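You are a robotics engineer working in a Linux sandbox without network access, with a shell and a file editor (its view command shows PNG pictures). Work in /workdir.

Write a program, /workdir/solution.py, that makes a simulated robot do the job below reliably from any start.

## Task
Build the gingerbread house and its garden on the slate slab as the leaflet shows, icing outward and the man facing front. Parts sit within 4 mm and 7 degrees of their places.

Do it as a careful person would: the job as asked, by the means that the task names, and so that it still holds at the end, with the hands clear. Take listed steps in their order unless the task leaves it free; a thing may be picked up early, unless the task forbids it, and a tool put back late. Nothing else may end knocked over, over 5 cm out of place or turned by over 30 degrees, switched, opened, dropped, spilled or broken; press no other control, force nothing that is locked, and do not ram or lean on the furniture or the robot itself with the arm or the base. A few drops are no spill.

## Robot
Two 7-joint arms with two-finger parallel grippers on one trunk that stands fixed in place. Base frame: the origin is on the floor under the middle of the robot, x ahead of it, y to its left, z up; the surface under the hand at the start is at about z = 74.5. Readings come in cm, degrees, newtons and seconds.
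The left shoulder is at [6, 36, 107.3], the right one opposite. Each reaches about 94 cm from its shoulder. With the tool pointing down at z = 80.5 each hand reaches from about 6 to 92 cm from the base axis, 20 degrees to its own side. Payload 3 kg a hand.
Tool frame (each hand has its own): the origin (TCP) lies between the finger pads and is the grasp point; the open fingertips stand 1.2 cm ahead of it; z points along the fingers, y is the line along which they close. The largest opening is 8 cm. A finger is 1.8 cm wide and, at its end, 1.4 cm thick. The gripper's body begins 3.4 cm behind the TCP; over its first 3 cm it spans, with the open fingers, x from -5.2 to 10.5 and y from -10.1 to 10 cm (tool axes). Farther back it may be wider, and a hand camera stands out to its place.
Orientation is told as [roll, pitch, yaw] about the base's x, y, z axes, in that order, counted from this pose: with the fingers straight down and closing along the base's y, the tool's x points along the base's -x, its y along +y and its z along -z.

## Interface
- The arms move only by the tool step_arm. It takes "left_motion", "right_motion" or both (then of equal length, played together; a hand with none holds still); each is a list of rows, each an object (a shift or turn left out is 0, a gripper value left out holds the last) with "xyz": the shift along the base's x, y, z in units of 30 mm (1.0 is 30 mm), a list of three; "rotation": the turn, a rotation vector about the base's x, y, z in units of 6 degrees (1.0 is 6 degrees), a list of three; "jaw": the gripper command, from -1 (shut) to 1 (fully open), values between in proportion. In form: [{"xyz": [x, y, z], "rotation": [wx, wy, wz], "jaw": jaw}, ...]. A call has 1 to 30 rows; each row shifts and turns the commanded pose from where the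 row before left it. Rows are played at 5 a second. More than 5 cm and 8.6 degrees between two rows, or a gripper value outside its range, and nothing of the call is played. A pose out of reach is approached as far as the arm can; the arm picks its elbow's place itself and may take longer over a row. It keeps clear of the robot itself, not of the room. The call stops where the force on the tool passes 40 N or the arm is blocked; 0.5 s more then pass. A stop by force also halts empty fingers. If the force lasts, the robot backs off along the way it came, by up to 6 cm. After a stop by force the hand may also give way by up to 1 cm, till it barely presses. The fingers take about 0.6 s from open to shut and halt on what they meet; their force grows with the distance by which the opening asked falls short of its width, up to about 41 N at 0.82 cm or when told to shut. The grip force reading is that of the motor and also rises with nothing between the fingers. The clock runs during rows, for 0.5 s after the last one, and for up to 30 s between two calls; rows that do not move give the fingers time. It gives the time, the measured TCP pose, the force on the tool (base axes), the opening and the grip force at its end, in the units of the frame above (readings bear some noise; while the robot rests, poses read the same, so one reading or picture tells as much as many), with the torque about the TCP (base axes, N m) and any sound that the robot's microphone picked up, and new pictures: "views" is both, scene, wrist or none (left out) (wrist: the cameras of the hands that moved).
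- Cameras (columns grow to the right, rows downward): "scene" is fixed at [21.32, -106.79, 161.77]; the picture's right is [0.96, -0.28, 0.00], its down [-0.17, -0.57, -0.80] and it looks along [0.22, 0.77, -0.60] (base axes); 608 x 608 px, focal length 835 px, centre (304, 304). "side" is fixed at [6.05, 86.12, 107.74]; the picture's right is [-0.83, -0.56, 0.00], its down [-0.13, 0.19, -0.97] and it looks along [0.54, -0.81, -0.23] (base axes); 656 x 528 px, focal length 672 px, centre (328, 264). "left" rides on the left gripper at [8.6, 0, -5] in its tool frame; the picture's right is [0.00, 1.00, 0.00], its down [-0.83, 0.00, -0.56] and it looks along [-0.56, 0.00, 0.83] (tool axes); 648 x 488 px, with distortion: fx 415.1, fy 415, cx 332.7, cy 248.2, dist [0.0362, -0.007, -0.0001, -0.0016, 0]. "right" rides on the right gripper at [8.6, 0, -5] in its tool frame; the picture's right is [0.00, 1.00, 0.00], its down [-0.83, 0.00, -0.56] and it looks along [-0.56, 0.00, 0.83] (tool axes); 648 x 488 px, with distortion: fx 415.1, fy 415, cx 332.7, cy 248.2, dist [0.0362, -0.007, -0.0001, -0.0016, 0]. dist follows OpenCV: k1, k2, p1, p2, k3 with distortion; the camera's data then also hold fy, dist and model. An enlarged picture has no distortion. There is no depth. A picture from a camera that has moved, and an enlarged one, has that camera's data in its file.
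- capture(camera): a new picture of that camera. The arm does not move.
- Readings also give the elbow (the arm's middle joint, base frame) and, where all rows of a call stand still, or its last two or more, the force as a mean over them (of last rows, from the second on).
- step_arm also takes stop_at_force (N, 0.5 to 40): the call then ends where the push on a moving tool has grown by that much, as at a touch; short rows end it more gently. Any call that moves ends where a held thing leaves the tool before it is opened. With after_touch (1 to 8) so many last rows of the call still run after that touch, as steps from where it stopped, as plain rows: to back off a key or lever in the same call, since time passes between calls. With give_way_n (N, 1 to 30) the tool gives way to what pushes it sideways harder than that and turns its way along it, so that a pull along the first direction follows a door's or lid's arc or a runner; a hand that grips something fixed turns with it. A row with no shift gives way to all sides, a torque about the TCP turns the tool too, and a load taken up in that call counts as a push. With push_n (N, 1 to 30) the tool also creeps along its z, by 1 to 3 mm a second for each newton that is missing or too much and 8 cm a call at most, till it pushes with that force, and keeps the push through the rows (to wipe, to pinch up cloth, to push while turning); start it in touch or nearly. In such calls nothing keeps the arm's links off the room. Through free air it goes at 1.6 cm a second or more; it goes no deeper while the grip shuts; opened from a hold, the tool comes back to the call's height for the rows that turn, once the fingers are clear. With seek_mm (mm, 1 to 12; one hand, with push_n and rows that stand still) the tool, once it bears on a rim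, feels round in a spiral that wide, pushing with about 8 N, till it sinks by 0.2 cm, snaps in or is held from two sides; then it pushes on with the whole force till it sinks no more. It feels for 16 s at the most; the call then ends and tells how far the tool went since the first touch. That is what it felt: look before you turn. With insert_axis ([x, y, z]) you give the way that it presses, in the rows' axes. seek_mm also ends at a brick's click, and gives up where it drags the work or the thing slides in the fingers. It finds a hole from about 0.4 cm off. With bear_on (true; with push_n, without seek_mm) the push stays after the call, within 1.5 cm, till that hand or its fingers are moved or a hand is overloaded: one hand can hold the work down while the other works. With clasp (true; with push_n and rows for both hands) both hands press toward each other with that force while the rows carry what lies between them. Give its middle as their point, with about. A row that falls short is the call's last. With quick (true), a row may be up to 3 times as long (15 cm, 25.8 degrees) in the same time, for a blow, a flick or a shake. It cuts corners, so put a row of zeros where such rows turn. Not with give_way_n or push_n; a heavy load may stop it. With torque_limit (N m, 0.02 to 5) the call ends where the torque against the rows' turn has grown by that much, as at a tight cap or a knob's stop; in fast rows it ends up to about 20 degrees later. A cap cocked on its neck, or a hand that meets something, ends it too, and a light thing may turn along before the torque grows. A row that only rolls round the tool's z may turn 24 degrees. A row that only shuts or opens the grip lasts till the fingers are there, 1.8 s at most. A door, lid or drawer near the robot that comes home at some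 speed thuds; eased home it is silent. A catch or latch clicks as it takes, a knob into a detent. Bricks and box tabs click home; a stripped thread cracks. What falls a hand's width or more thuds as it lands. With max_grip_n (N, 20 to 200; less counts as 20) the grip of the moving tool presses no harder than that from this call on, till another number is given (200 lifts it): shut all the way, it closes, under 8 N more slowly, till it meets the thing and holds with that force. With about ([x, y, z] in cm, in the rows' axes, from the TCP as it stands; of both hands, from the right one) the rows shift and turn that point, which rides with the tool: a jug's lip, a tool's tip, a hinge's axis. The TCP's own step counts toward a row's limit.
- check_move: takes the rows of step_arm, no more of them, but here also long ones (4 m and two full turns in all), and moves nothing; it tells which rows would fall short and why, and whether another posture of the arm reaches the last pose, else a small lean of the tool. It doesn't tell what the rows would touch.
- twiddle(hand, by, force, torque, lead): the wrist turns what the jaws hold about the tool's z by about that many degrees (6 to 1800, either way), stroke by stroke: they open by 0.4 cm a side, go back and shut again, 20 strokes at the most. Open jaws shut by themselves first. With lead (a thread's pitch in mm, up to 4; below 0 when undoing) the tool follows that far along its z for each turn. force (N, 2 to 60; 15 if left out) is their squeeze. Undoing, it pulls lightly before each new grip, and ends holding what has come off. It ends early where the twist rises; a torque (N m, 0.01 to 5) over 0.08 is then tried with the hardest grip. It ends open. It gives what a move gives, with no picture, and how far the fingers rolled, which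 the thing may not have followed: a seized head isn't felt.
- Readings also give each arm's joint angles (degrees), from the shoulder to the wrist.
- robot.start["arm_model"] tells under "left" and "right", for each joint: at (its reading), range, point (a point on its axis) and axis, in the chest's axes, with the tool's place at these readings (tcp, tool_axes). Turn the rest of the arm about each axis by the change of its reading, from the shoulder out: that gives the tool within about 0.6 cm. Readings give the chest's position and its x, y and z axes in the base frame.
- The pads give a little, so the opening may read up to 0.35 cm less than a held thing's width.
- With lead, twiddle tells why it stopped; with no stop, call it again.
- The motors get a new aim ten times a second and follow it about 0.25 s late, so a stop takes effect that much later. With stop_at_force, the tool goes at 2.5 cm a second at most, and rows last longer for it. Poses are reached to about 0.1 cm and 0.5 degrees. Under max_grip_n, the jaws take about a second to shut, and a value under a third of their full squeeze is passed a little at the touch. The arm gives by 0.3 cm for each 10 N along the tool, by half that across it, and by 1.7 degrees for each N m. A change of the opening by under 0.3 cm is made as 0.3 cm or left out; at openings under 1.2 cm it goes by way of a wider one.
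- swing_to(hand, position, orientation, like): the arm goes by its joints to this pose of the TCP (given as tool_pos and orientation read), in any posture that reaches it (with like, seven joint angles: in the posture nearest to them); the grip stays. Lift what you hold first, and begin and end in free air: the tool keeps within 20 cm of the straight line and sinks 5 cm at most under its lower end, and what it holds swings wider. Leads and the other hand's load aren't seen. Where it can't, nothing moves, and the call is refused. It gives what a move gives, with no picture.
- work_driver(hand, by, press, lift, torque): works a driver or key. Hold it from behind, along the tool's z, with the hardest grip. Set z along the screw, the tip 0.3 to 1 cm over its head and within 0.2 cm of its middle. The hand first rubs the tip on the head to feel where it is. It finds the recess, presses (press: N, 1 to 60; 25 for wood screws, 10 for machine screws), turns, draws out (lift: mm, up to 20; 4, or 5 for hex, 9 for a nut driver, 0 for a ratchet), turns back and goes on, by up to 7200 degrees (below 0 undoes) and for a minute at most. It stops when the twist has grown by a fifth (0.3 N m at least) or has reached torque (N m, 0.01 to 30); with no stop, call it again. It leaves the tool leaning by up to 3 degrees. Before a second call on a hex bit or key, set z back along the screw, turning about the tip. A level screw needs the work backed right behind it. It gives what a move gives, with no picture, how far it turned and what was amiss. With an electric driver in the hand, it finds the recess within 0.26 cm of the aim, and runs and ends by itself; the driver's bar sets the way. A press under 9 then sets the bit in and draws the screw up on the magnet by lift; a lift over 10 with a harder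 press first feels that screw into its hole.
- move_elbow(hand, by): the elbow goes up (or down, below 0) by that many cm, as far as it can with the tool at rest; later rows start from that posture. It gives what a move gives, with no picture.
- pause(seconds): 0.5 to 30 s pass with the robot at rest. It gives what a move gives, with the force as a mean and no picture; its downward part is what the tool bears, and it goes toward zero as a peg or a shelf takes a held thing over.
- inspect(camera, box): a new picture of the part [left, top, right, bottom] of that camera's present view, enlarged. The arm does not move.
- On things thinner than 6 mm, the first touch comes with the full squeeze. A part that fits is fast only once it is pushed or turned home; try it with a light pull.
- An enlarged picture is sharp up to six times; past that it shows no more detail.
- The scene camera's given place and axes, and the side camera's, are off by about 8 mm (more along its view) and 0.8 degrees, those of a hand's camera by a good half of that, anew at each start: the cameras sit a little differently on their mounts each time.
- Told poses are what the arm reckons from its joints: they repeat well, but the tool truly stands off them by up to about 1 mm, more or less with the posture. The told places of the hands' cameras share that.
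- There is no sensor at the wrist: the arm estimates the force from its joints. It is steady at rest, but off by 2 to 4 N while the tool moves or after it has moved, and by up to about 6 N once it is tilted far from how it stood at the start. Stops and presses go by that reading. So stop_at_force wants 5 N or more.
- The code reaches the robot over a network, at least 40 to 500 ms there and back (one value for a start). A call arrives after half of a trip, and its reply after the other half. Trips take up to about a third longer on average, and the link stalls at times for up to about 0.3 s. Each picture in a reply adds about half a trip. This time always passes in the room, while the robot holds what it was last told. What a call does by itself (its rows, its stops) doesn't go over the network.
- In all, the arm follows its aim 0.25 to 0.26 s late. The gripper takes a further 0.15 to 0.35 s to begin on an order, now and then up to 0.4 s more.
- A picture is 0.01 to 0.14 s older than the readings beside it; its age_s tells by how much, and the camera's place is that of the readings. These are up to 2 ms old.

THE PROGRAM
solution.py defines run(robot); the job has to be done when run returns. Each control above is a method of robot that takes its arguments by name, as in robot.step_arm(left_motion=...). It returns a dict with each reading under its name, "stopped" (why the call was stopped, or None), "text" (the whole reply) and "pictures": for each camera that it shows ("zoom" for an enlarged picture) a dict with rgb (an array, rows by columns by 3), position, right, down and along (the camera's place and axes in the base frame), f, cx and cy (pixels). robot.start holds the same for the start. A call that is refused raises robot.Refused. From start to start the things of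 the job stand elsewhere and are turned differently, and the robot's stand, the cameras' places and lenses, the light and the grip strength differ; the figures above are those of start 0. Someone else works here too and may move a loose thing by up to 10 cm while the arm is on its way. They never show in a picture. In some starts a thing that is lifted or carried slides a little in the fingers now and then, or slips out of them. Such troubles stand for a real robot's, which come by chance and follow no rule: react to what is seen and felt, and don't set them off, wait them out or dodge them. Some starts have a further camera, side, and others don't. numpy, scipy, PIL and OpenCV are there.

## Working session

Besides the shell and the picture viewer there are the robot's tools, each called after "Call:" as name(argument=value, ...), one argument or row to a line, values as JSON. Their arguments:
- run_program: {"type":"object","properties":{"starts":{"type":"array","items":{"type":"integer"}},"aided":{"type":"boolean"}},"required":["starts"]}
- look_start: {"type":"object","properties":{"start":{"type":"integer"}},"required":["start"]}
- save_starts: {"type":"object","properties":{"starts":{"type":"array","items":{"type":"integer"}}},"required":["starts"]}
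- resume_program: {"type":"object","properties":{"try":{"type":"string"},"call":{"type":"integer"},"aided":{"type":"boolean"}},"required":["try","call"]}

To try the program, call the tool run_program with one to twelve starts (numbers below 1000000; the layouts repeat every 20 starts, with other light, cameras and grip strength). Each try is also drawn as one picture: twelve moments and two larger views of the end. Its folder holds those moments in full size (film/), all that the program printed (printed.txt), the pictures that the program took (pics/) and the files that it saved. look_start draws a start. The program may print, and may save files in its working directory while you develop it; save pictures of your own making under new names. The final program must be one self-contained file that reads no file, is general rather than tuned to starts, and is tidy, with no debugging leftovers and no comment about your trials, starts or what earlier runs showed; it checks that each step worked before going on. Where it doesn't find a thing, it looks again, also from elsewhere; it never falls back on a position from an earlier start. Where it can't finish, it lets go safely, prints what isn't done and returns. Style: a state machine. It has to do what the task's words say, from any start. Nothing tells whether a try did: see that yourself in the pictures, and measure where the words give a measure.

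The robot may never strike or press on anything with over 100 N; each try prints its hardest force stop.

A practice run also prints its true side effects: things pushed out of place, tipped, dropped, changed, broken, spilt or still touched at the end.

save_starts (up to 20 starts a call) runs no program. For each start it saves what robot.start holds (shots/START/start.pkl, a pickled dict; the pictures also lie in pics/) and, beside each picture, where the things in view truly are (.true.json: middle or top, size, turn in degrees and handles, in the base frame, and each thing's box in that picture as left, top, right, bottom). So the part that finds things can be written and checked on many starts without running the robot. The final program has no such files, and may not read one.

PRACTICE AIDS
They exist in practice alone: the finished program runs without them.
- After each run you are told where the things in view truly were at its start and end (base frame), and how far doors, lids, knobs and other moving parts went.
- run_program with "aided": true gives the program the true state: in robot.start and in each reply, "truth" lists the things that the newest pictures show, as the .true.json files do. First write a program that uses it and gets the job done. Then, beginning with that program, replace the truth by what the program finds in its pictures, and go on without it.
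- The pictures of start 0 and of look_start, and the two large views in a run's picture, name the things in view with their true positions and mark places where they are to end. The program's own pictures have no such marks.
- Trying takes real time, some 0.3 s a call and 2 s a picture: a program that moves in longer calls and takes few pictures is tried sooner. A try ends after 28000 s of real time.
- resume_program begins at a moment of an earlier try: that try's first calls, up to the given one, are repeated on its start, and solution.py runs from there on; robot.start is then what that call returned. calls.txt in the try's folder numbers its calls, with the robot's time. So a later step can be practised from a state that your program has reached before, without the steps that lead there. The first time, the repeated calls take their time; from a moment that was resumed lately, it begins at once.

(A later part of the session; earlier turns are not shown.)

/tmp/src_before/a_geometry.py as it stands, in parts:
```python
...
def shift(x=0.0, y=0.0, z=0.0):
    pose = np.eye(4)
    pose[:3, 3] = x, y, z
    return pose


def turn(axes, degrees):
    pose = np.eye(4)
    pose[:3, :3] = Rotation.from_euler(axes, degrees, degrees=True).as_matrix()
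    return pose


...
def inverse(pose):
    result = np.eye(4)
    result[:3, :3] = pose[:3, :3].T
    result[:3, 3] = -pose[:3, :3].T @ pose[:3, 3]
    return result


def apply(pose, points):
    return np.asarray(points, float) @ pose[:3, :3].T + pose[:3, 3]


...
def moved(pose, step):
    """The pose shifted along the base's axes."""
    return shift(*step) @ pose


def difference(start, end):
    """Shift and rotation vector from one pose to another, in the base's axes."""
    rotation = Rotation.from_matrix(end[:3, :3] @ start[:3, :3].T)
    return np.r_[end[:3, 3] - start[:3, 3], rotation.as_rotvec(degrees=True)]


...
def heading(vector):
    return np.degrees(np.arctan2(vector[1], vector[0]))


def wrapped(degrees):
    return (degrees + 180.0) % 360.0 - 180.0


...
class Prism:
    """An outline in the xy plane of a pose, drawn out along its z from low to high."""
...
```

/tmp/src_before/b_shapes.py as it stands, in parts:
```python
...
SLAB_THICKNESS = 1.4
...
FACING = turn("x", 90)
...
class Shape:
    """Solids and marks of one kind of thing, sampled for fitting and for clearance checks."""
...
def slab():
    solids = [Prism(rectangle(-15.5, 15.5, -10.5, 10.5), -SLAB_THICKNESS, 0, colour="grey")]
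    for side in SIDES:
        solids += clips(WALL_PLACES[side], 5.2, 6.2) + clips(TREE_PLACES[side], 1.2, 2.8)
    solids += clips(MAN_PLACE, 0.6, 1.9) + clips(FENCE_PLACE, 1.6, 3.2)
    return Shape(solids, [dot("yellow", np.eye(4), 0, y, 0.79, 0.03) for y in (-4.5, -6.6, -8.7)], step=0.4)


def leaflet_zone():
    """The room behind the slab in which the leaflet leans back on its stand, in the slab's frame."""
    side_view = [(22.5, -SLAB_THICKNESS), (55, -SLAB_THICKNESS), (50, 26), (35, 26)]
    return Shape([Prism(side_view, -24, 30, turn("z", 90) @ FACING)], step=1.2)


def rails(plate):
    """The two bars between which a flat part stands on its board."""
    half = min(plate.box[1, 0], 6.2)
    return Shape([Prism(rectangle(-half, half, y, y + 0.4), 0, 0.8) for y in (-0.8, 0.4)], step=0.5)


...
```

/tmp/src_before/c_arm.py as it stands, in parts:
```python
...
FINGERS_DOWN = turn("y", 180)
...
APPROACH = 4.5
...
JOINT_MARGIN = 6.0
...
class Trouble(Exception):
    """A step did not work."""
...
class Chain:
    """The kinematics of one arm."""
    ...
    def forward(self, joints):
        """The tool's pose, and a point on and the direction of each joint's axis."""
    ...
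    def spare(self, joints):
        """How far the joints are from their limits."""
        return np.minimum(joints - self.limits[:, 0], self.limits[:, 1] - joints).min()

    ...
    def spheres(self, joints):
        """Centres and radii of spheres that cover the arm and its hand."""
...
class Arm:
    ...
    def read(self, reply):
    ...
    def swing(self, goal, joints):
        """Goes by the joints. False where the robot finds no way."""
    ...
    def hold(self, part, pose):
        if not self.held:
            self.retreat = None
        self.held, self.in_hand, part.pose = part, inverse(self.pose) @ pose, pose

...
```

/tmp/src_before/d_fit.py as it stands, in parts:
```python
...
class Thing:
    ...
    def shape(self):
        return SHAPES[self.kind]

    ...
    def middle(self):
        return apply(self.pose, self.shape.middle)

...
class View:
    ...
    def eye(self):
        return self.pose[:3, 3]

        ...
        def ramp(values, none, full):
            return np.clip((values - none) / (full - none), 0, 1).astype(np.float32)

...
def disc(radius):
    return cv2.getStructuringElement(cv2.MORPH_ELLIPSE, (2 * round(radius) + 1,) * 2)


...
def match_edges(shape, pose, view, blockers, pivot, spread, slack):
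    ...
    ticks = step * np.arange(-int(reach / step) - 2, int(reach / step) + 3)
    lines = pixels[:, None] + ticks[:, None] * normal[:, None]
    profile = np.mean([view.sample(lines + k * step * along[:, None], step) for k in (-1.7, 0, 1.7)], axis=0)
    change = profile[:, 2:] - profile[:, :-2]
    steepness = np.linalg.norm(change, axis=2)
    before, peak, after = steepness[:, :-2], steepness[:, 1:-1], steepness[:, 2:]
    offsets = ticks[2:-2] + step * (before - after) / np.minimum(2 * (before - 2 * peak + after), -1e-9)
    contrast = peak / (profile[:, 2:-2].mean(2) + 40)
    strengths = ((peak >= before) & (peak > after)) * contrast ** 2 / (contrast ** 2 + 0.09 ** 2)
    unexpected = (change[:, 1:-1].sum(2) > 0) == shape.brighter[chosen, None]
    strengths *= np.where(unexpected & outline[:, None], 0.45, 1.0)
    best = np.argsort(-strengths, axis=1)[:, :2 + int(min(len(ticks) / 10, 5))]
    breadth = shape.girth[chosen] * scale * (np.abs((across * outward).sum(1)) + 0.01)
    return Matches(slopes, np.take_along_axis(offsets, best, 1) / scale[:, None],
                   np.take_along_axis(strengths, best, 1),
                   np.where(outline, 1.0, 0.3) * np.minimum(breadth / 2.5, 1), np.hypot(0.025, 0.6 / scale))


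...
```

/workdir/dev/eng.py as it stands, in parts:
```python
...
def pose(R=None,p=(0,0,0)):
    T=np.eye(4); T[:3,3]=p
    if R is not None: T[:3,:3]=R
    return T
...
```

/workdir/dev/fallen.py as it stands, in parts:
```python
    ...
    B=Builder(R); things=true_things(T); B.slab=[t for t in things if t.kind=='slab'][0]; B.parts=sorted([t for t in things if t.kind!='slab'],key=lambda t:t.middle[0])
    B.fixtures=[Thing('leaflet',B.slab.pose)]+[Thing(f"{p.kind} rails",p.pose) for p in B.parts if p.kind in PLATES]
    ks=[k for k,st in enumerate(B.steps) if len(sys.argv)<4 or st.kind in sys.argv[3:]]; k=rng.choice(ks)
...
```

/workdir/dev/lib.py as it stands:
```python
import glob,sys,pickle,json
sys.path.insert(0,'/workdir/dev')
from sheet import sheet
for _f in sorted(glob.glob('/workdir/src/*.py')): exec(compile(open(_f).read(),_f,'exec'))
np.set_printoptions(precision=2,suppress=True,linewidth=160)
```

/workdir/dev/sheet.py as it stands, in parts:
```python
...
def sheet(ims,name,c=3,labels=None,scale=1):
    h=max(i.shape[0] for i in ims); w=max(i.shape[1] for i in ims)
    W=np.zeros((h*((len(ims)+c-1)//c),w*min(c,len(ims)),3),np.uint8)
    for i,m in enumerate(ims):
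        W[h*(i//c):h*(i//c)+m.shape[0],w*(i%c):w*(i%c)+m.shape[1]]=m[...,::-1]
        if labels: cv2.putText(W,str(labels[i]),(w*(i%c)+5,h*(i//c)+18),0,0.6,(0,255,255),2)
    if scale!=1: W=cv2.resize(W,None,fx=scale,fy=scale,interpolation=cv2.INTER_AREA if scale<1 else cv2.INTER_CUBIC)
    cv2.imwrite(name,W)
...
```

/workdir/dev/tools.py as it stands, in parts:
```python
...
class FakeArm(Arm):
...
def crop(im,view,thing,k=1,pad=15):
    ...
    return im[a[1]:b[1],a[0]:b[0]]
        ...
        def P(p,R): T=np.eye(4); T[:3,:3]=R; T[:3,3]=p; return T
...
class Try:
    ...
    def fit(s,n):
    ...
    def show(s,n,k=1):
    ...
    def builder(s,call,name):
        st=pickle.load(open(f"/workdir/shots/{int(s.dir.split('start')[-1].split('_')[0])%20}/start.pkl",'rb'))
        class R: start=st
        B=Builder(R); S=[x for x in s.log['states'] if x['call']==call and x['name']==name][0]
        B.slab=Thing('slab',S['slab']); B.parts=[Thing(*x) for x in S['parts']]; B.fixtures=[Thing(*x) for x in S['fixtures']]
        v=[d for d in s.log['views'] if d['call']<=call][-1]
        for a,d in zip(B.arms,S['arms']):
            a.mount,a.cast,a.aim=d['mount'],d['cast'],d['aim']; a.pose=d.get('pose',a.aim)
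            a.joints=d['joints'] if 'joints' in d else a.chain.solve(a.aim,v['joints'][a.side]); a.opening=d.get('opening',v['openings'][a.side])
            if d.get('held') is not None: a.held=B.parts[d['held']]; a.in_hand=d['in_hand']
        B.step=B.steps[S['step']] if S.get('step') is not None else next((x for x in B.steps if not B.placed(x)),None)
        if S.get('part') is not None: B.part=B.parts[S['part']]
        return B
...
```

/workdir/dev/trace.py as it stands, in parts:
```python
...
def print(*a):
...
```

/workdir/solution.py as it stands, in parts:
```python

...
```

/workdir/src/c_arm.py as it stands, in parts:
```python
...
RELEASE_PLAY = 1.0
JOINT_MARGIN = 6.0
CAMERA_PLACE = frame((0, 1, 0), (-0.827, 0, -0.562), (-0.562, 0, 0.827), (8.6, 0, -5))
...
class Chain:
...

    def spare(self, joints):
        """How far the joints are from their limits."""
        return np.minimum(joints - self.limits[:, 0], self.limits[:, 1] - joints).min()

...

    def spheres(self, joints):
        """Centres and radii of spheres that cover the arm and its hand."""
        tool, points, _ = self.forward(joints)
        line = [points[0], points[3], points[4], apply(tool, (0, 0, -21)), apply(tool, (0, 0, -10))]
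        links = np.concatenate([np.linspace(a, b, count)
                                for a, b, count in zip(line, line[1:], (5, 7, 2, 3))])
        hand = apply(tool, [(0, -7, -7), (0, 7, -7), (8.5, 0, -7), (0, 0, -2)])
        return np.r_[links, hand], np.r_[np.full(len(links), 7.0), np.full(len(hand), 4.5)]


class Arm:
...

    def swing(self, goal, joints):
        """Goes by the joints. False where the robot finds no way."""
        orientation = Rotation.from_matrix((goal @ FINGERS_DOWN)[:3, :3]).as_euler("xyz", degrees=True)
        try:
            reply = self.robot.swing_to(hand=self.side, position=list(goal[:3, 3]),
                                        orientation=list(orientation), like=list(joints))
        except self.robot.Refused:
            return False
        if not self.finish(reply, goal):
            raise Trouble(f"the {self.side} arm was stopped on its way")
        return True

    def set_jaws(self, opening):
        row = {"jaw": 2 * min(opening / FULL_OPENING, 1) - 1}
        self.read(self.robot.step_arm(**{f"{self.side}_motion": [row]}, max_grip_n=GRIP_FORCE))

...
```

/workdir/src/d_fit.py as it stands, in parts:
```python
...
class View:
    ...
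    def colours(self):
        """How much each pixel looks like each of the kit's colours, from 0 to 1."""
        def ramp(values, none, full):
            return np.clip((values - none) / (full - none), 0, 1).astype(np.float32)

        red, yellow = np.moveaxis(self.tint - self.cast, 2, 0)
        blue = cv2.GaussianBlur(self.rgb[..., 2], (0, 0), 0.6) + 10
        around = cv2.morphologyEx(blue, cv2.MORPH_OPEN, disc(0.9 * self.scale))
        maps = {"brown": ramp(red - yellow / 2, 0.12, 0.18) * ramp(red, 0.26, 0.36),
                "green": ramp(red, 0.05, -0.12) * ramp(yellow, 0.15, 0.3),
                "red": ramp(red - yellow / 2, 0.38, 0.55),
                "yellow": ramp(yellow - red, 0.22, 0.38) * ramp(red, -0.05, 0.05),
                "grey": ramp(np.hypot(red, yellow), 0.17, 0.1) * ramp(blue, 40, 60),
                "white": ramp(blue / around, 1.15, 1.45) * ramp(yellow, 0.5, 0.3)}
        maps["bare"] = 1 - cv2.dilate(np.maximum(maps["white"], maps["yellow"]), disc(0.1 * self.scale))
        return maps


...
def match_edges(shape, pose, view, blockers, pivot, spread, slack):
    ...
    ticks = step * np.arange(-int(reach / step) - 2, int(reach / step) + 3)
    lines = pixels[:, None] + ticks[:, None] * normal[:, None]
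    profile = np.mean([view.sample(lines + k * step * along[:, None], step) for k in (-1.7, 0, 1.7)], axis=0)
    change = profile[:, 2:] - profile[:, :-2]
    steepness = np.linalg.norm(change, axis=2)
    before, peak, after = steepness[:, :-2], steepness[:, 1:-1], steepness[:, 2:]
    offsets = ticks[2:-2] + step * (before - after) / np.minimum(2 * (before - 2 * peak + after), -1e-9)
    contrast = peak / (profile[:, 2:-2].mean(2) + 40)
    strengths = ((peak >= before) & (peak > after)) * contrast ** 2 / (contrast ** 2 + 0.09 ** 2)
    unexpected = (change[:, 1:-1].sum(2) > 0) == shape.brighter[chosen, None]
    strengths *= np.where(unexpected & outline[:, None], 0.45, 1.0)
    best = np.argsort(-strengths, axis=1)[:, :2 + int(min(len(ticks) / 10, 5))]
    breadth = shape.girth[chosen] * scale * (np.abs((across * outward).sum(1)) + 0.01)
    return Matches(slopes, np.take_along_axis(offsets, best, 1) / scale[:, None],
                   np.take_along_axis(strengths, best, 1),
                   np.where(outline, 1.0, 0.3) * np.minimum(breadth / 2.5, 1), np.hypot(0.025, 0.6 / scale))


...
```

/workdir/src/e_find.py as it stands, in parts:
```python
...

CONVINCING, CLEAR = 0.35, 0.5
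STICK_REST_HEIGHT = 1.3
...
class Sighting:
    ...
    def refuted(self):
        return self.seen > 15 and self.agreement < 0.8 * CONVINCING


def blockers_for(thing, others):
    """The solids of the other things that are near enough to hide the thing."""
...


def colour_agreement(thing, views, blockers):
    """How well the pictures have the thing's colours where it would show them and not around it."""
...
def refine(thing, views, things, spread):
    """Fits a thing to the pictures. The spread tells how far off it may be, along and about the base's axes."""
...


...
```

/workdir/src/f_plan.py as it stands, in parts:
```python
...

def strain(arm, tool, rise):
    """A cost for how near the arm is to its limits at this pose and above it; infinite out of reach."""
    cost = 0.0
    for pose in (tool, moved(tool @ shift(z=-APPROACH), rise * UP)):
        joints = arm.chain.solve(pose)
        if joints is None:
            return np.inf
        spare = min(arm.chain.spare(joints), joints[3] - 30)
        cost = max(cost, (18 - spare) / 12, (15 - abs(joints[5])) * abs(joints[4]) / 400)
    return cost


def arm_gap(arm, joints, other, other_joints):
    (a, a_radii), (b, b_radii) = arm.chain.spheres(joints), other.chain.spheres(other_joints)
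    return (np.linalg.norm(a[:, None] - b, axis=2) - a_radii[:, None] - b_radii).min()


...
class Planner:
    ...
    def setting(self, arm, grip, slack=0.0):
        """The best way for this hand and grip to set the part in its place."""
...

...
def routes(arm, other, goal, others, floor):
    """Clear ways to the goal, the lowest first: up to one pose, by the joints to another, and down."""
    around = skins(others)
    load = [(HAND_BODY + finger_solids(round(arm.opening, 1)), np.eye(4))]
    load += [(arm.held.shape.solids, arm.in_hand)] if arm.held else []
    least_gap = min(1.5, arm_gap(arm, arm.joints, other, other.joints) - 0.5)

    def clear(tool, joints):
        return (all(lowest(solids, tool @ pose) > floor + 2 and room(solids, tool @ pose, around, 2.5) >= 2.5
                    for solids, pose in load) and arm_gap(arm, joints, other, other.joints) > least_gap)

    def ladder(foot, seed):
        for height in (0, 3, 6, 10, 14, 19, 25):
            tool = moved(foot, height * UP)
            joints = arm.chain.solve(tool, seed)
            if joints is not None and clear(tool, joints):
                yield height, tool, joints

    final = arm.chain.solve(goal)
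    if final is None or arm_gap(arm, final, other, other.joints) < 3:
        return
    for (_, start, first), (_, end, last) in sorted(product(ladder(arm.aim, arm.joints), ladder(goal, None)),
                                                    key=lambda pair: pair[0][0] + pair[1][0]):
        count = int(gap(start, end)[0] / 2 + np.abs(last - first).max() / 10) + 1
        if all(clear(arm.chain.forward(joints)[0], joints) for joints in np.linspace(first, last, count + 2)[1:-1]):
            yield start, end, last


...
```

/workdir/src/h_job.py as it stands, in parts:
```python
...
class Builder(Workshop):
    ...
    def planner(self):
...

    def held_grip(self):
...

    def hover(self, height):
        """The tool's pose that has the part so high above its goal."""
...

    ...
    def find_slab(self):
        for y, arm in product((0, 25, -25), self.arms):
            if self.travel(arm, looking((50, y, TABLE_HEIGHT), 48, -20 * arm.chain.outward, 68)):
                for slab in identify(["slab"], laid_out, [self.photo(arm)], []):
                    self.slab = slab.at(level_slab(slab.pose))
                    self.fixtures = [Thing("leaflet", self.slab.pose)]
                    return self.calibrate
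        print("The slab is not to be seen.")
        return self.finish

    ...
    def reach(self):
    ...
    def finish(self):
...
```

```bash
cd /workdir && export PYTHONPATH=dev:$PYTHONPATH && grep -n "tall tree v" runs/012_start16/trace.txt | head -22 | cut -c1-130; grep -n -A12 "^locate \[left tall" runs/012_start16/trace.txt | head -14 | cut -c1-130; cat > /tmp/t.py <<'EOF'
from tools import *
import re
ims=[]
for name in ('012_start8','012_start16'):
    R=Try(name)
    ns=[n for n,f in enumerate(R.log['fits']) if f.get('kind')=='tall tree' and len(f['views'])==1][:3]
    for n in ns:
        f,V,O=R.fit(n); t=Thing('tall tree',f['result']); im=R.show(n,2)[0]; c=crop(im,V[0],t,2,30); k=480/max(c.shape[:2]); ims.append(cv2.resize(c,None,fx=k,fy=k,interpolation=cv2.INTER_AREA)); print(name,n,f['merit'])
sheet(ims,'/tmp/s.png',3,['']*8,1)
EOF
python3 /tmp/t.py
```

```text
242:   fit#120 tall tree v[108, 109, 110, 111] agree 0.32 seen 407 [-0.12  0.09 -0.02 -0.05  0.66  2.85]
243:   fit#121 tall tree v[108, 109, 110, 111] agree 0.34 seen 377 [-0.02  0.09 -0.04  0.08 -0.69  2.24]
274:   fit#133 tall tree v[114, 115, 116, 117] agree 0.27 seen 417 [-0.1  -0.01  0.12  1.1  -0.01  1.11]
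275:   fit#134 tall tree v[114, 115, 116, 117] agree 0.28 seen 364 [ 0.02 -0.   -0.22  1.95 -0.39  2.44]
338:   fit#167 tall tree v[145] agree 0.61 seen 147 [-0.16 -0.27  0.1   0.56 -0.17 -0.97]
341:   fit#168 tall tree v[146] agree 0.65 seen 153 [ 0.05  0.24 -0.08 -0.3  -0.28  0.1 ]
343:   fit#169 tall tree v[147] agree 0.05 seen 121 [-0.06 -0.55  0.07 -0.48  0.08  0.04]
353:   fit#176 tall tree v[148, 149, 150, 151] agree 0.36 seen 403 [ 0.   -0.    0.    0.01 -0.07  0.03]
354:   fit#177 tall tree v[148, 149, 150, 151] agree 0.35 seen 419 [ 0.05  0.04  0.11 -0.18  0.14  0.07]
362:   fit#183 tall tree v[153] agree 0.64 seen 151 [ 0.07 -0.06 -0.11 -0.12  0.13  0.4 ]
365:   fit#184 tall tree v[154] agree 0.65 seen 156 [-0.03  0.03 -0.07  0.14  0.32  0.4 ]
367:   fit#185 tall tree v[155] agree 0.70 seen 131 [ 0.   -0.05  0.08 -0.    0.12 -0.01]
374:   fit#188 tall tree v[156, 158] agree 0.48 seen 262 tool [ 0.12  0.03 -0.1  -0.01 -0.16 -0.89]
379:   fit#191 tall tree v[159, 161] agree 0.39 seen 161 tool [-0.52 -0.05  0.32 -0.12  2.94  0.38]
382:   fit#194 tall tree v[162, 164] agree 0.40 seen 163 tool [ 0.05 -0.   -0.04 -0.02 -0.05 -0.01]
390:   fit#199 tall tree v[165, 166, 167] agree 0.58 seen 117 [-0.    0.21  0.02 -0.64  0.48  1.03]
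400:   fit#206 tall tree v[168, 170] agree 0.46 seen 269 tool [ 0.45  0.01 -0.26  0.22 -2.86 -0.48]
405:   fit#209 tall tree v[171, 173] agree 0.47 seen 262 tool [ 0.03  0.04  0.03  0.28 -0.36 -0.02]
410:   fit#212 tall tree v[174, 176] agree 0.38 seen 177 tool [-0.46 -0.05  0.24 -0.5   2.49  0.28]
413:   fit#215 tall tree v[177, 179] agree 0.37 seen 169 tool [-0.14 -0.01  0.06 -0.19  1.35  0.08]
421:   fit#220 tall tree v[180, 181, 182] agree 0.58 seen 117 [-0.01  0.21  0.   -0.31  0.64  0.87]
431:   fit#227 tall tree v[183, 185] agree 0.46 seen 271 tool [ 0.63  0.07 -0.27  0.3  -3.46 -0.42]
336:locate [left tall tree] call 403 t 631.7 real 1017
337-   fit#166 slab v[144, 145] agree 0.37 seen 403 [ 0.03  0.17 -0.05 -0.16 -0.11  0.05]
338-   fit#167 tall tree v[145] agree 0.61 seen 147 [-0.16 -0.27  0.1   0.56 -0.17 -0.97]
339-   transfer left [-0.   -0.09  4.94] w 3.6 tilt 15 15 drop 0.05 cost 3.2 6s
340-reach [left tall tree] call 408 t 640.6 real 1032
341-   fit#168 tall tree v[146] agree 0.65 seen 153 [ 0.05  0.24 -0.08 -0.3  -0.28  0.1 ]
342-grasp [left tall tree] call 412 t 653.7 real 1042
343-   fit#169 tall tree v[147] agree 0.05 seen 121 [-0.06 -0.55  0.07 -0.48  0.08  0.04]
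344->> Trouble: the tall tree is no longer where it was
345-recover [left tall tree] call 415 t 656.9 real 1046
346-search [left tall tree] call 417 t 661.3 real 1049
347-   fit#170 slab v[148] agree 0.32 seen 207 [ 0.09  0.34 -0.19 -0.05 -0.01 -0.12]
348-   fit#171 slab v[149] agree 0.48 seen 49 [ 0.06 -0.01 -0.03 -0.    0.   -0.06]
--
012_start8 156 0.6842802746643655
012_start8 157 0.6648346441295574
012_start8 158 0.7153998052571227
012_start16 167 0.6089425379978868
012_start16 168 0.6534328411866438
012_start16 169 0.05350774804427532
```

View /tmp/s.png

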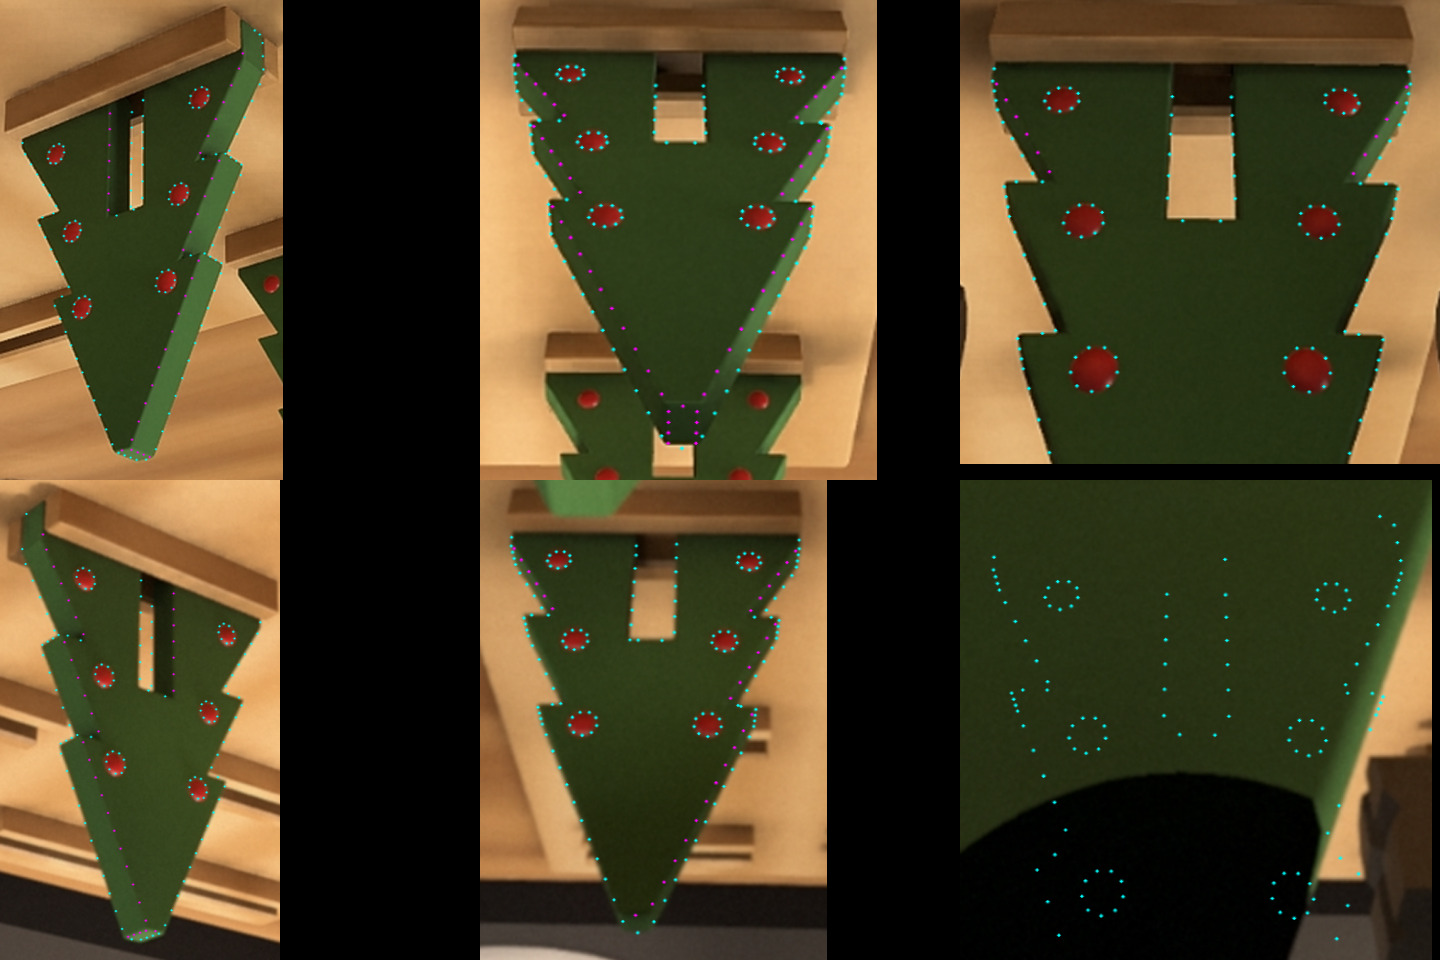

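```bash
cd /workdir && export PYTHONPATH=dev:$PYTHONPATH && cat > dev/bench.py <<'EOF'
from tools import *
import tools, lib
# far-range multi-view agreement on true and false poses
def cases():
    rng=np.random.default_rng(1)
    for i in (8,10,13,14,15,16,18,19):
        R=Try(f'012_start{i}'); S=[x for x in R.log['states'] if x['name']=='choose'][0]; parts=[Thing(*x) for x in S['parts']]
        n=[n for n,f in enumerate(R.log['fits']) if len(f.get('kinds',[]))==13][0]; f,V,O=R.fit(n); seen=set()
        for p in parts:
            if p.kind not in seen and not (i==18 and p.kind=='stick'): seen.add(p.kind); yield i,'survey',p,V,O+parts
        seen=set()
        for n,f in enumerate(R.log['fits']):
            if 'kind' in f and len(f['views'])>2 and f['kind']!='slab' and f['merit']>0.15 and f['kind'] not in seen and not (i==18 and f['kind']=='stick'):
                seen.add(f['kind']); f,V,O=R.fit(n); p=Thing(f['kind'],f['pose']); yield i,'stock',p,V,O+[p]
def run(tag):
    rng=np.random.default_rng(0); P=defaultdict(list); N=defaultdict(list)
    for i,how,p,V,O in cases():
        O=[o for o in O if o is not p]; bl=blockers_for(p,O)
        def score(q):
            s=refine(q,V,O,(.3,.3,.2,2,2,2)); c=colour_agreement(s.thing,V,bl); return s.agreement,s.agreement/max(c,1e-6),c,s.seen
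        a=score(p)
        if a[3]<25: continue
        P[p.kind].append(a)
        m=shift(*p.middle); an=rng.uniform(0,360)
        N['near'].append(score(p.at(moved(m@turn('z',rng.choice([-25,25]))@inverse(m)@p.pose,1.5*np.array([np.cos(an),np.sin(an),0])))))
        N['gone'].append(score(p.at(moved(p.pose,7*np.array([np.cos(an),np.sin(an),0])))))
        w={'wall':'wall','door gable':'plain gable','plain gable':'door gable','short tree':'tall tree','tall tree':'short tree','man':'fence','fence':'man'}.get(p.kind)
        if w: N['kind '+w].append(score(Thing(w,p.pose@turn('z',180*(w==p.kind)))))
    print(tag)
    for k,x in P.items(): x=np.array(x); print(f'  + {k:18}',len(x),'agree',np.percentile(x[:,0],[0,20,50]),'edge',np.percentile(x[:,1],[0,50]),'col',np.percentile(x[:,2],[0,50]))
    for k,x in N.items(): x=np.array(x); x=x[x[:,3]>25]; print(f'  - {k:18}',len(x),'agree',np.percentile(x[:,0],[50,90,100]),'edge',np.percentile(x[:,1],[50,100]),'col',np.percentile(x[:,2],[50,100]))
run(sys.argv[1])
EOF
time python3 dev/bench.py base
```

```text
base
  + wall               10 agree [0.48 0.56 0.61] edge [0.5  0.64] col [0.93 0.97]
  + roof               11 agree [0.5  0.54 0.66] edge [0.51 0.67] col [0.93 0.98]
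  + short tree         13 agree [0.44 0.53 0.6 ] edge [0.44 0.63] col [0.94 0.96]
  + stick              11 agree [0.51 0.56 0.59] edge [0.57 0.64] col [0.79 0.92]
  + door gable         10 agree [0.4  0.41 0.5 ] edge [0.43 0.51] col [0.91 0.94]
  + tall tree          15 agree [0.31 0.37 0.51] edge [0.41 0.57] col [0.74 0.9 ]
  + fence              12 agree [0.49 0.56 0.64] edge [0.56 0.67] col [0.88 0.95]
  + man                13 agree [0.47 0.51 0.55] edge [0.5  0.57] col [0.94 0.97]
  + plain gable        10 agree [0.35 0.45 0.5 ] edge [0.45 0.52] col [0.79 0.95]
  - near               105 agree [0.09 0.17 0.34] edge [0.17 0.45] col [0.56 0.93]
  - gone               102 agree [0.03 0.13 0.67] edge [0.1 0.7] col [0.36 0.95]
  - kind wall          10 agree [0.38 0.41 0.43] edge [0.67 0.75] col [0.55 0.61]
  - kind tall tree     13 agree [0.39 0.43 0.45] edge [0.48 0.55] col [0.81 0.92]
  - kind plain gable   10 agree [0.46 0.52 0.59] edge [0.51 0.65] col [0.91 0.95]
  - kind short tree    15 agree [0.31 0.43 0.7 ] edge [0.5  0.74] col [0.62 0.94]
  - kind man           12 agree [0.12 0.13 0.2 ] edge [0.21 0.27] col [0.59 0.73]
  - kind fence         13 agree [0.1  0.14 0.15] edge [0.22 0.25] col [0.48 0.6 ]
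  - kind door gable    10 agree [0.4  0.42 0.43] edge [0.48 0.57] col [0.82 0.86]
real	0m59.843s
user	1m5.719s
sys	0m0.206s
```

```bash
cd /workdir && export PYTHONPATH=dev:$PYTHONPATH && cp src/d_fit.py /tmp/d_fit.py && cp src/e_find.py /tmp/e_find.py
sed -i 's/np.hypot(0.025, 0.6 \/ scale)/np.hypot(0.025, 0.9 \/ scale)/' src/d_fit.py; python3 dev/bench.py noise0.9 | cut -c1-110; cp /tmp/d_fit.py src/d_fit.py
sed -i 's/contrast \*\* 2 + 0.09 \*\* 2/contrast ** 2 + 0.06 ** 2/' src/d_fit.py; python3 dev/bench.py contrast.06 | cut -c1-110; cp /tmp/d_fit.py src/d_fit.py
```

```text
noise0.9
  + wall               10 agree [0.53 0.6  0.67] edge [0.55 0.69] col [0.92 0.97]
  + roof               11 agree [0.54 0.6  0.7 ] edge [0.55 0.73] col [0.93 0.98]
  + short tree         13 agree [0.53 0.6  0.66] edge [0.54 0.68] col [0.95 0.96]
  + stick              11 agree [0.57 0.62 0.63] edge [0.62 0.69] col [0.79 0.92]
  + door gable         10 agree [0.46 0.47 0.55] edge [0.49 0.57] col [0.91 0.94]
  + tall tree          15 agree [0.36 0.41 0.56] edge [0.49 0.62] col [0.74 0.88]
  + fence              12 agree [0.56 0.62 0.69] edge [0.64 0.72] col [0.88 0.94]
  + man                13 agree [0.53 0.56 0.59] edge [0.57 0.62] col [0.94 0.97]
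  + plain gable        10 agree [0.41 0.51 0.56] edge [0.52 0.59] col [0.8  0.95]
  - near               105 agree [0.11 0.2  0.39] edge [0.21 0.56] col [0.58 0.84]
  - gone               101 agree [0.04 0.15 0.72] edge [0.11 0.75] col [0.36 0.95]
  - kind wall          10 agree [0.41 0.43 0.46] edge [0.71 0.78] col [0.55 0.61]
  - kind tall tree     13 agree [0.43 0.46 0.5 ] edge [0.53 0.6 ] col [0.81 0.91]
  - kind plain gable   10 agree [0.51 0.56 0.61] edge [0.56 0.68] col [0.91 0.95]
  - kind short tree    15 agree [0.34 0.49 0.71] edge [0.56 0.76] col [0.61 0.94]
  - kind man           12 agree [0.14 0.16 0.23] edge [0.24 0.31] col [0.6  0.74]
  - kind fence         13 agree [0.12 0.17 0.17] edge [0.25 0.31] col [0.5  0.63]
  - kind door gable    10 agree [0.44 0.47 0.47] edge [0.53 0.61] col [0.82 0.86]
contrast.06
  + wall               10 agree [0.52 0.61 0.64] edge [0.54 0.67] col [0.93 0.97]
  + roof               11 agree [0.54 0.59 0.7 ] edge [0.55 0.72] col [0.93 0.98]
  + short tree         13 agree [0.47 0.58 0.63] edge [0.48 0.65] col [0.95 0.96]
  + stick              11 agree [0.56 0.62 0.63] edge [0.62 0.7 ] col [0.79 0.92]
  + door gable         10 agree [0.43 0.45 0.53] edge [0.47 0.55] col [0.91 0.94]
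  + tall tree          15 agree [0.33 0.39 0.53] edge [0.44 0.59] col [0.74 0.9 ]
  + fence              12 agree [0.52 0.58 0.66] edge [0.59 0.69] col [0.88 0.95]
  + man                13 agree [0.52 0.55 0.59] edge [0.55 0.62] col [0.94 0.97]
  + plain gable        10 agree [0.45 0.49 0.54] edge [0.46 0.56] col [0.88 0.95]
  - near               105 agree [0.11 0.17 0.33] edge [0.2  0.46] col [0.56 0.82]
  - gone               102 agree [0.04 0.14 0.68] edge [0.12 0.72] col [0.36 0.95]
  - kind wall          10 agree [0.4  0.43 0.45] edge [0.71 0.79] col [0.55 0.61]
  - kind tall tree     13 agree [0.41 0.45 0.47] edge [0.5  0.57] col [0.81 0.92]
  - kind plain gable   10 agree [0.5  0.56 0.61] edge [0.55 0.69] col [0.91 0.95]
  - kind short tree    15 agree [0.33 0.45 0.71] edge [0.53 0.75] col [0.62 0.94]
  - kind man           12 agree [0.14 0.16 0.23] edge [0.22 0.31] col [0.58 0.75]
  - kind fence         13 agree [0.11 0.15 0.17] edge [0.26 0.29] col [0.48 0.6 ]
  - kind door gable    10 agree [0.43 0.46 0.46] edge [0.52 0.61] col [0.82 0.86]
```

```bash
cd /workdir && export PYTHONPATH=dev:$PYTHONPATH && cat > dev/ed.py <<'EOF'
def sub(path, old, new):
    s = open(path).read(); assert s.count(old) == 1, (path, old, s.count(old)); open(path, 'w').write(s.replace(old, new))
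def between(path, a, b, new):
    s = open(path).read(); assert s.count(a) == 1, (path, a, s.count(a)); i = s.index(a); j = s.index(b, i); open(path, 'w').write(s[:i] + new + s[j:])
EOF
python3 - <<'EOF'
from ed import *
sub('src/d_fit.py', '0.025, 0.6 / scale', '0.025, 0.8 / scale')
sub('src/d_fit.py', '0.09 ** 2', '0.07 ** 2')
sub('src/d_fit.py', '''        maps = {"brown"''', '''        speck = cv2.morphologyEx(red.astype(np.float32), cv2.MORPH_TOPHAT, disc(0.45 * self.scale))
        maps = {"brown"''')
sub('src/d_fit.py', '"red": ramp(red - yellow / 2, 0.38, 0.55),', '"red": np.maximum(ramp(red - yellow / 2, 0.38, 0.55), ramp(speck, 0.25, 0.45)),')
sub('src/e_find.py', 'CONVINCING, CLEAR = 0.35, 0.5', 'DOUBTFUL, CONVINCING, CLEAR = 0.25, 0.37, 0.53')
sub('src/e_find.py', 'self.agreement < 0.8 * CONVINCING', 'self.agreement < DOUBTFUL')

between('src/b_shapes.py', 'def leaflet_zone():', 'def rails(', '''def leaflet_zone():
    """The room beyond the slab in which the leaflet leans back on its stand, from the slab's middle."""
    side_view = [(22, -SLAB_THICKNESS), (55, -SLAB_THICKNESS), (50, 26), (35, 26)]
    return Shape([Prism(side_view, -24, 30, FACING)], step=1.2)


''')
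sub('src/h_job.py', 'Thing("leaflet", self.slab.pose)', 'Thing("leaflet", shift(*self.slab.pose[:3, 3]))')
for f in ('dev/plans.py','dev/fallen.py'): sub(f, "Thing('leaflet',B.slab.pose)", "Thing('leaflet',shift(*B.slab.pose[:3,3]))")

between('src/c_arm.py', '    def spare(self', '    def spheres(', '''    def ease(self, joints):
        """How many degrees the joints are from their limits, from a stretched elbow and from a straight wrist."""
        if joints is None:
            return -np.inf
        return min(*(joints - self.limits[:, 0]), *(self.limits[:, 1] - joints), joints[3] - 29, abs(joints[5]) + 3)

    def follow(self, goal, seed):
        """Joint angles near the seed that reach the pose without a roll of the upper arm, or None."""
        joints, free = np.array(seed, float), [0, 1, 3, 4, 5, 6]
        for _ in range(20):
            tool, points, axes = self.forward(joints)
            error = difference(tool, goal)
            if np.abs(error).max() < 0.03:
                return joints
            jacobian = np.c_[np.radians(np.cross(axes, tool[:3, 3] - points)), axes][free]
            step = np.linalg.solve(jacobian @ jacobian.T + 1e-4 * np.eye(6), jacobian @ error)
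            joints[free] += step * min(1, 25 / np.abs(step).max())
        return None

    def posture(self, goal, roll):
        """Joint angles that reach the pose with the upper arm rolled so far and the elbow high, or None."""
        toward = heading(goal[:3, 3] - self.shoulder) * self.axes[0, 2]
        seed = np.array([toward - 0.8 * roll, 15, roll, 110, 0, 60, 0])
        left = self.forward(seed)[0][:3, :3].T @ goal[:3, :3]
        seed[6] = heading((left[0, 0] + left[1, 1], left[1, 0] - left[0, 1])) * np.sign(self.axes[6] @ self.tool[:3, 2])
        joints = self.follow(goal, seed)
        if joints is None or roll and abs(joints[1]) > 50:
            return None
        joints[6] = wrapped(joints[6] - self.limits[6].mean()) + self.limits[6].mean()
        return joints

    def solve(self, goal):
        """Joint angles that reach the pose at ease, with the elbow as upright as that allows; or None."""
        stretch, postures = np.linalg.norm(apply(goal, (0, 0, -21)) - self.shoulder), [None]
        for roll in [] if stretch > 82 else [0] if stretch > 62 else [0, 30, -30, 55, -55, 75, -75]:
            postures.append(self.posture(goal, roll * self.outward))
            if self.ease(postures[-1]) > AT_EASE:
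                break
        best = max(postures, key=self.ease)
        return best if self.ease(best) > JOINT_MARGIN else None

''')
sub('src/c_arm.py', 'JOINT_MARGIN = 6.0', 'JOINT_MARGIN, AT_EASE = 6.0, 18.0')
between('src/c_arm.py', '    def swing(self', '    def set_jaws', '''    def swing(self, goal, joints, splits=3):
        """Goes by the joints, in shorter legs where the robot refuses a long one. False where it finds no way."""
        orientation = Rotation.from_matrix((goal @ FINGERS_DOWN)[:3, :3]).as_euler("xyz", degrees=True)
        try:
            reply = self.robot.swing_to(hand=self.side, position=list(goal[:3, 3]),
                                        orientation=list(orientation), like=list(joints))
        except self.robot.Refused:
            halfway = (self.joints + joints) / 2
            return splits > 0 and (self.swing(self.chain.forward(halfway)[0], halfway, splits - 1)
                                   and self.swing(goal, joints, splits - 1))
        if not self.finish(reply, goal):
            raise Trouble(f"the {self.side} arm was stopped on its way")
        return True

''')
between('src/f_plan.py', 'def strain(', 'def arm_gap', '''def strain(arm, tool, rise):
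    """A cost for how near the arm is to its limits at this pose and above it; infinite out of reach."""
    cost = 0.0
    for pose in (tool, moved(tool, rise * UP), tool @ shift(z=-APPROACH)):
        joints = arm.chain.solve(pose)
        if joints is None:
            return np.inf
        cost = max(cost, max(AT_EASE - arm.chain.ease(joints), 0) / 8 + abs(joints[2]) / 100)
    return cost


''')
sub('src/f_plan.py', '''            joints = arm.chain.solve(tool, seed)
            if joints is not None and clear(tool, joints):
                yield height, tool, joints
''', '''            joints = arm.chain.follow(tool, seed) if height else seed
            if height and (arm.chain.ease(joints) < 3 or np.abs(joints - seed).max() > 60):
                return
            if clear(tool, joints):
                yield height, tool, joints
            seed = joints
''')
sub('src/f_plan.py', 'ladder(goal, None)', 'ladder(goal, final)')
EOF
cat > /tmp/t.py <<'EOF'
from tools import *
for name,call,side,kind,w in (('012_start17',450,1,'fence',6.0),('012_start19',444,1,'fence',6.0)):
    R=Try(name); Chain.solve0=Chain.solve
    Chain.solve=lambda s,g,seed=None: s.solve0(g) if seed is None else s.follow(g,seed)
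    B=R.builder(call,'carry'); Chain.solve=Chain.solve0; arm=B.arms[side]; arm.opening=w
    part=min((p for p in B.parts if p.kind==kind),key=lambda p:np.linalg.norm(p.middle-arm.pose[:3,3])); arm.hold(part,part.pose); B.part=part
    B.plan=B.planner().setting(arm,B.held_grip(),B.SLACK); goal=B.hover(B.step.engagement+B.HOVER); print(B.plan.cost)
    for h in (0,1,2,2.6,4,6,10):
        q=arm.chain.solve(B.hover(h)); print(h,q,q is not None and arm.chain.forward(q)[1][3])
    for r in (0,30,-30,55,-55,75,-75): print(r,arm.chain.posture(goal,r*arm.chain.outward))
EOF
python3 /tmp/t.py; sed -i 's/a.chain.solve(a.aim,v/a.chain.follow(a.aim,v/' dev/tools.py
```

```text
1.3738111721006674
0 [ -38.61   33.37   55.    149.31 -103.12   27.28  -79.28] [ 26.9  -44.02 131.08]
1 [ -38.12   29.83   55.    150.06 -100.08   24.69  -80.55] [ 25.78 -42.91 132.36]
2 [-37.69  26.26  55.   150.89 -96.66  22.1  -82.28] [ 24.57 -41.78 133.54]
2.6 [-37.46  24.08  55.   151.44 -94.37  20.54 -83.58] [ 23.79 -41.09 134.22]
4 [-36.92  18.86  55.   152.9  -88.04  16.86 -87.63] [ 21.82 -39.41 135.67]
6 [-56.85  25.76  75.   154.6  -86.28  26.01 -92.51] [ 21.25 -44.74 134.83]
10 [  96.17  -11.45  -75.    159.51  -59.22   16.31 -111.49] [ 14.39 -39.29 138.69]
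0 None
30 [  62.35   14.53  -30.    162.19   -6.     -8.41 -147.81]
-30 [-11.69  15.95  30.   151.19 -90.23   9.84 -82.6 ]
55 [  74.89   27.2   -55.    144.75 -101.45  -17.97  -57.58]
-55 [-37.46  24.08  55.   151.44 -94.37  20.54 -83.58]
75 None
-75 None
1.0900515121122107
0 [ -39.95   34.45   55.    147.69 -101.71   28.58  -79.52] [ 27.08 -44.77 130.68]
1 [-39.5   31.02  55.   148.45 -98.69  26.14 -80.8 ] [ 26.03 -43.69 131.94]
2 [-39.1   27.55  55.   149.26 -95.32  23.69 -82.51] [ 24.9  -42.59 133.13]
2.6 [-38.88  25.45  55.   149.79 -93.08  22.21 -83.77] [ 24.18 -41.92 133.8 ]
4 [-38.37  20.41  55.   151.18 -87.02  18.75 -87.57] [ 22.35 -40.27 135.26]
6 [-58.22  29.71  75.   152.65 -87.25  30.2  -91.56] [ 22.04 -46.67 133.69]
10 [  95.42   -7.41  -75.    158.4   -52.32   14.05 -114.83] [ 14.15 -37.17 138.91]
0 [ 17.34  14.39  -0.   150.34 -81.82   3.37 -85.76]
30 [  60.22   15.55  -30.    160.18   -5.8    -7.26 -146.59]
-30 [-13.21  16.83  30.   149.75 -87.77  10.98 -83.59]
55 None
-55 [-38.88  25.45  55.   149.79 -93.08  22.21 -83.77]
75 None
-75 None
```

```bash
cd /workdir && ls && cat build.sh && wc -l src/*
```

```text
__pycache__
build.sh
dev
pics
runs
shots
solution.py
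src
start0
#!/bin/sh
# build.sh [dev file ...]: concatenates the sources (and dev extras) into solution.py
cd /workdir; cat src/*.py "$@" > solution.py; python3 -m py_compile solution.py && wc -l solution.py
  219 src/a_geometry.py
  242 src/b_shapes.py
  204 src/c_arm.py
  232 src/d_fit.py
  250 src/e_find.py
  349 src/f_plan.py
  210 src/g_shop.py
  326 src/h_job.py
 2032 total
```

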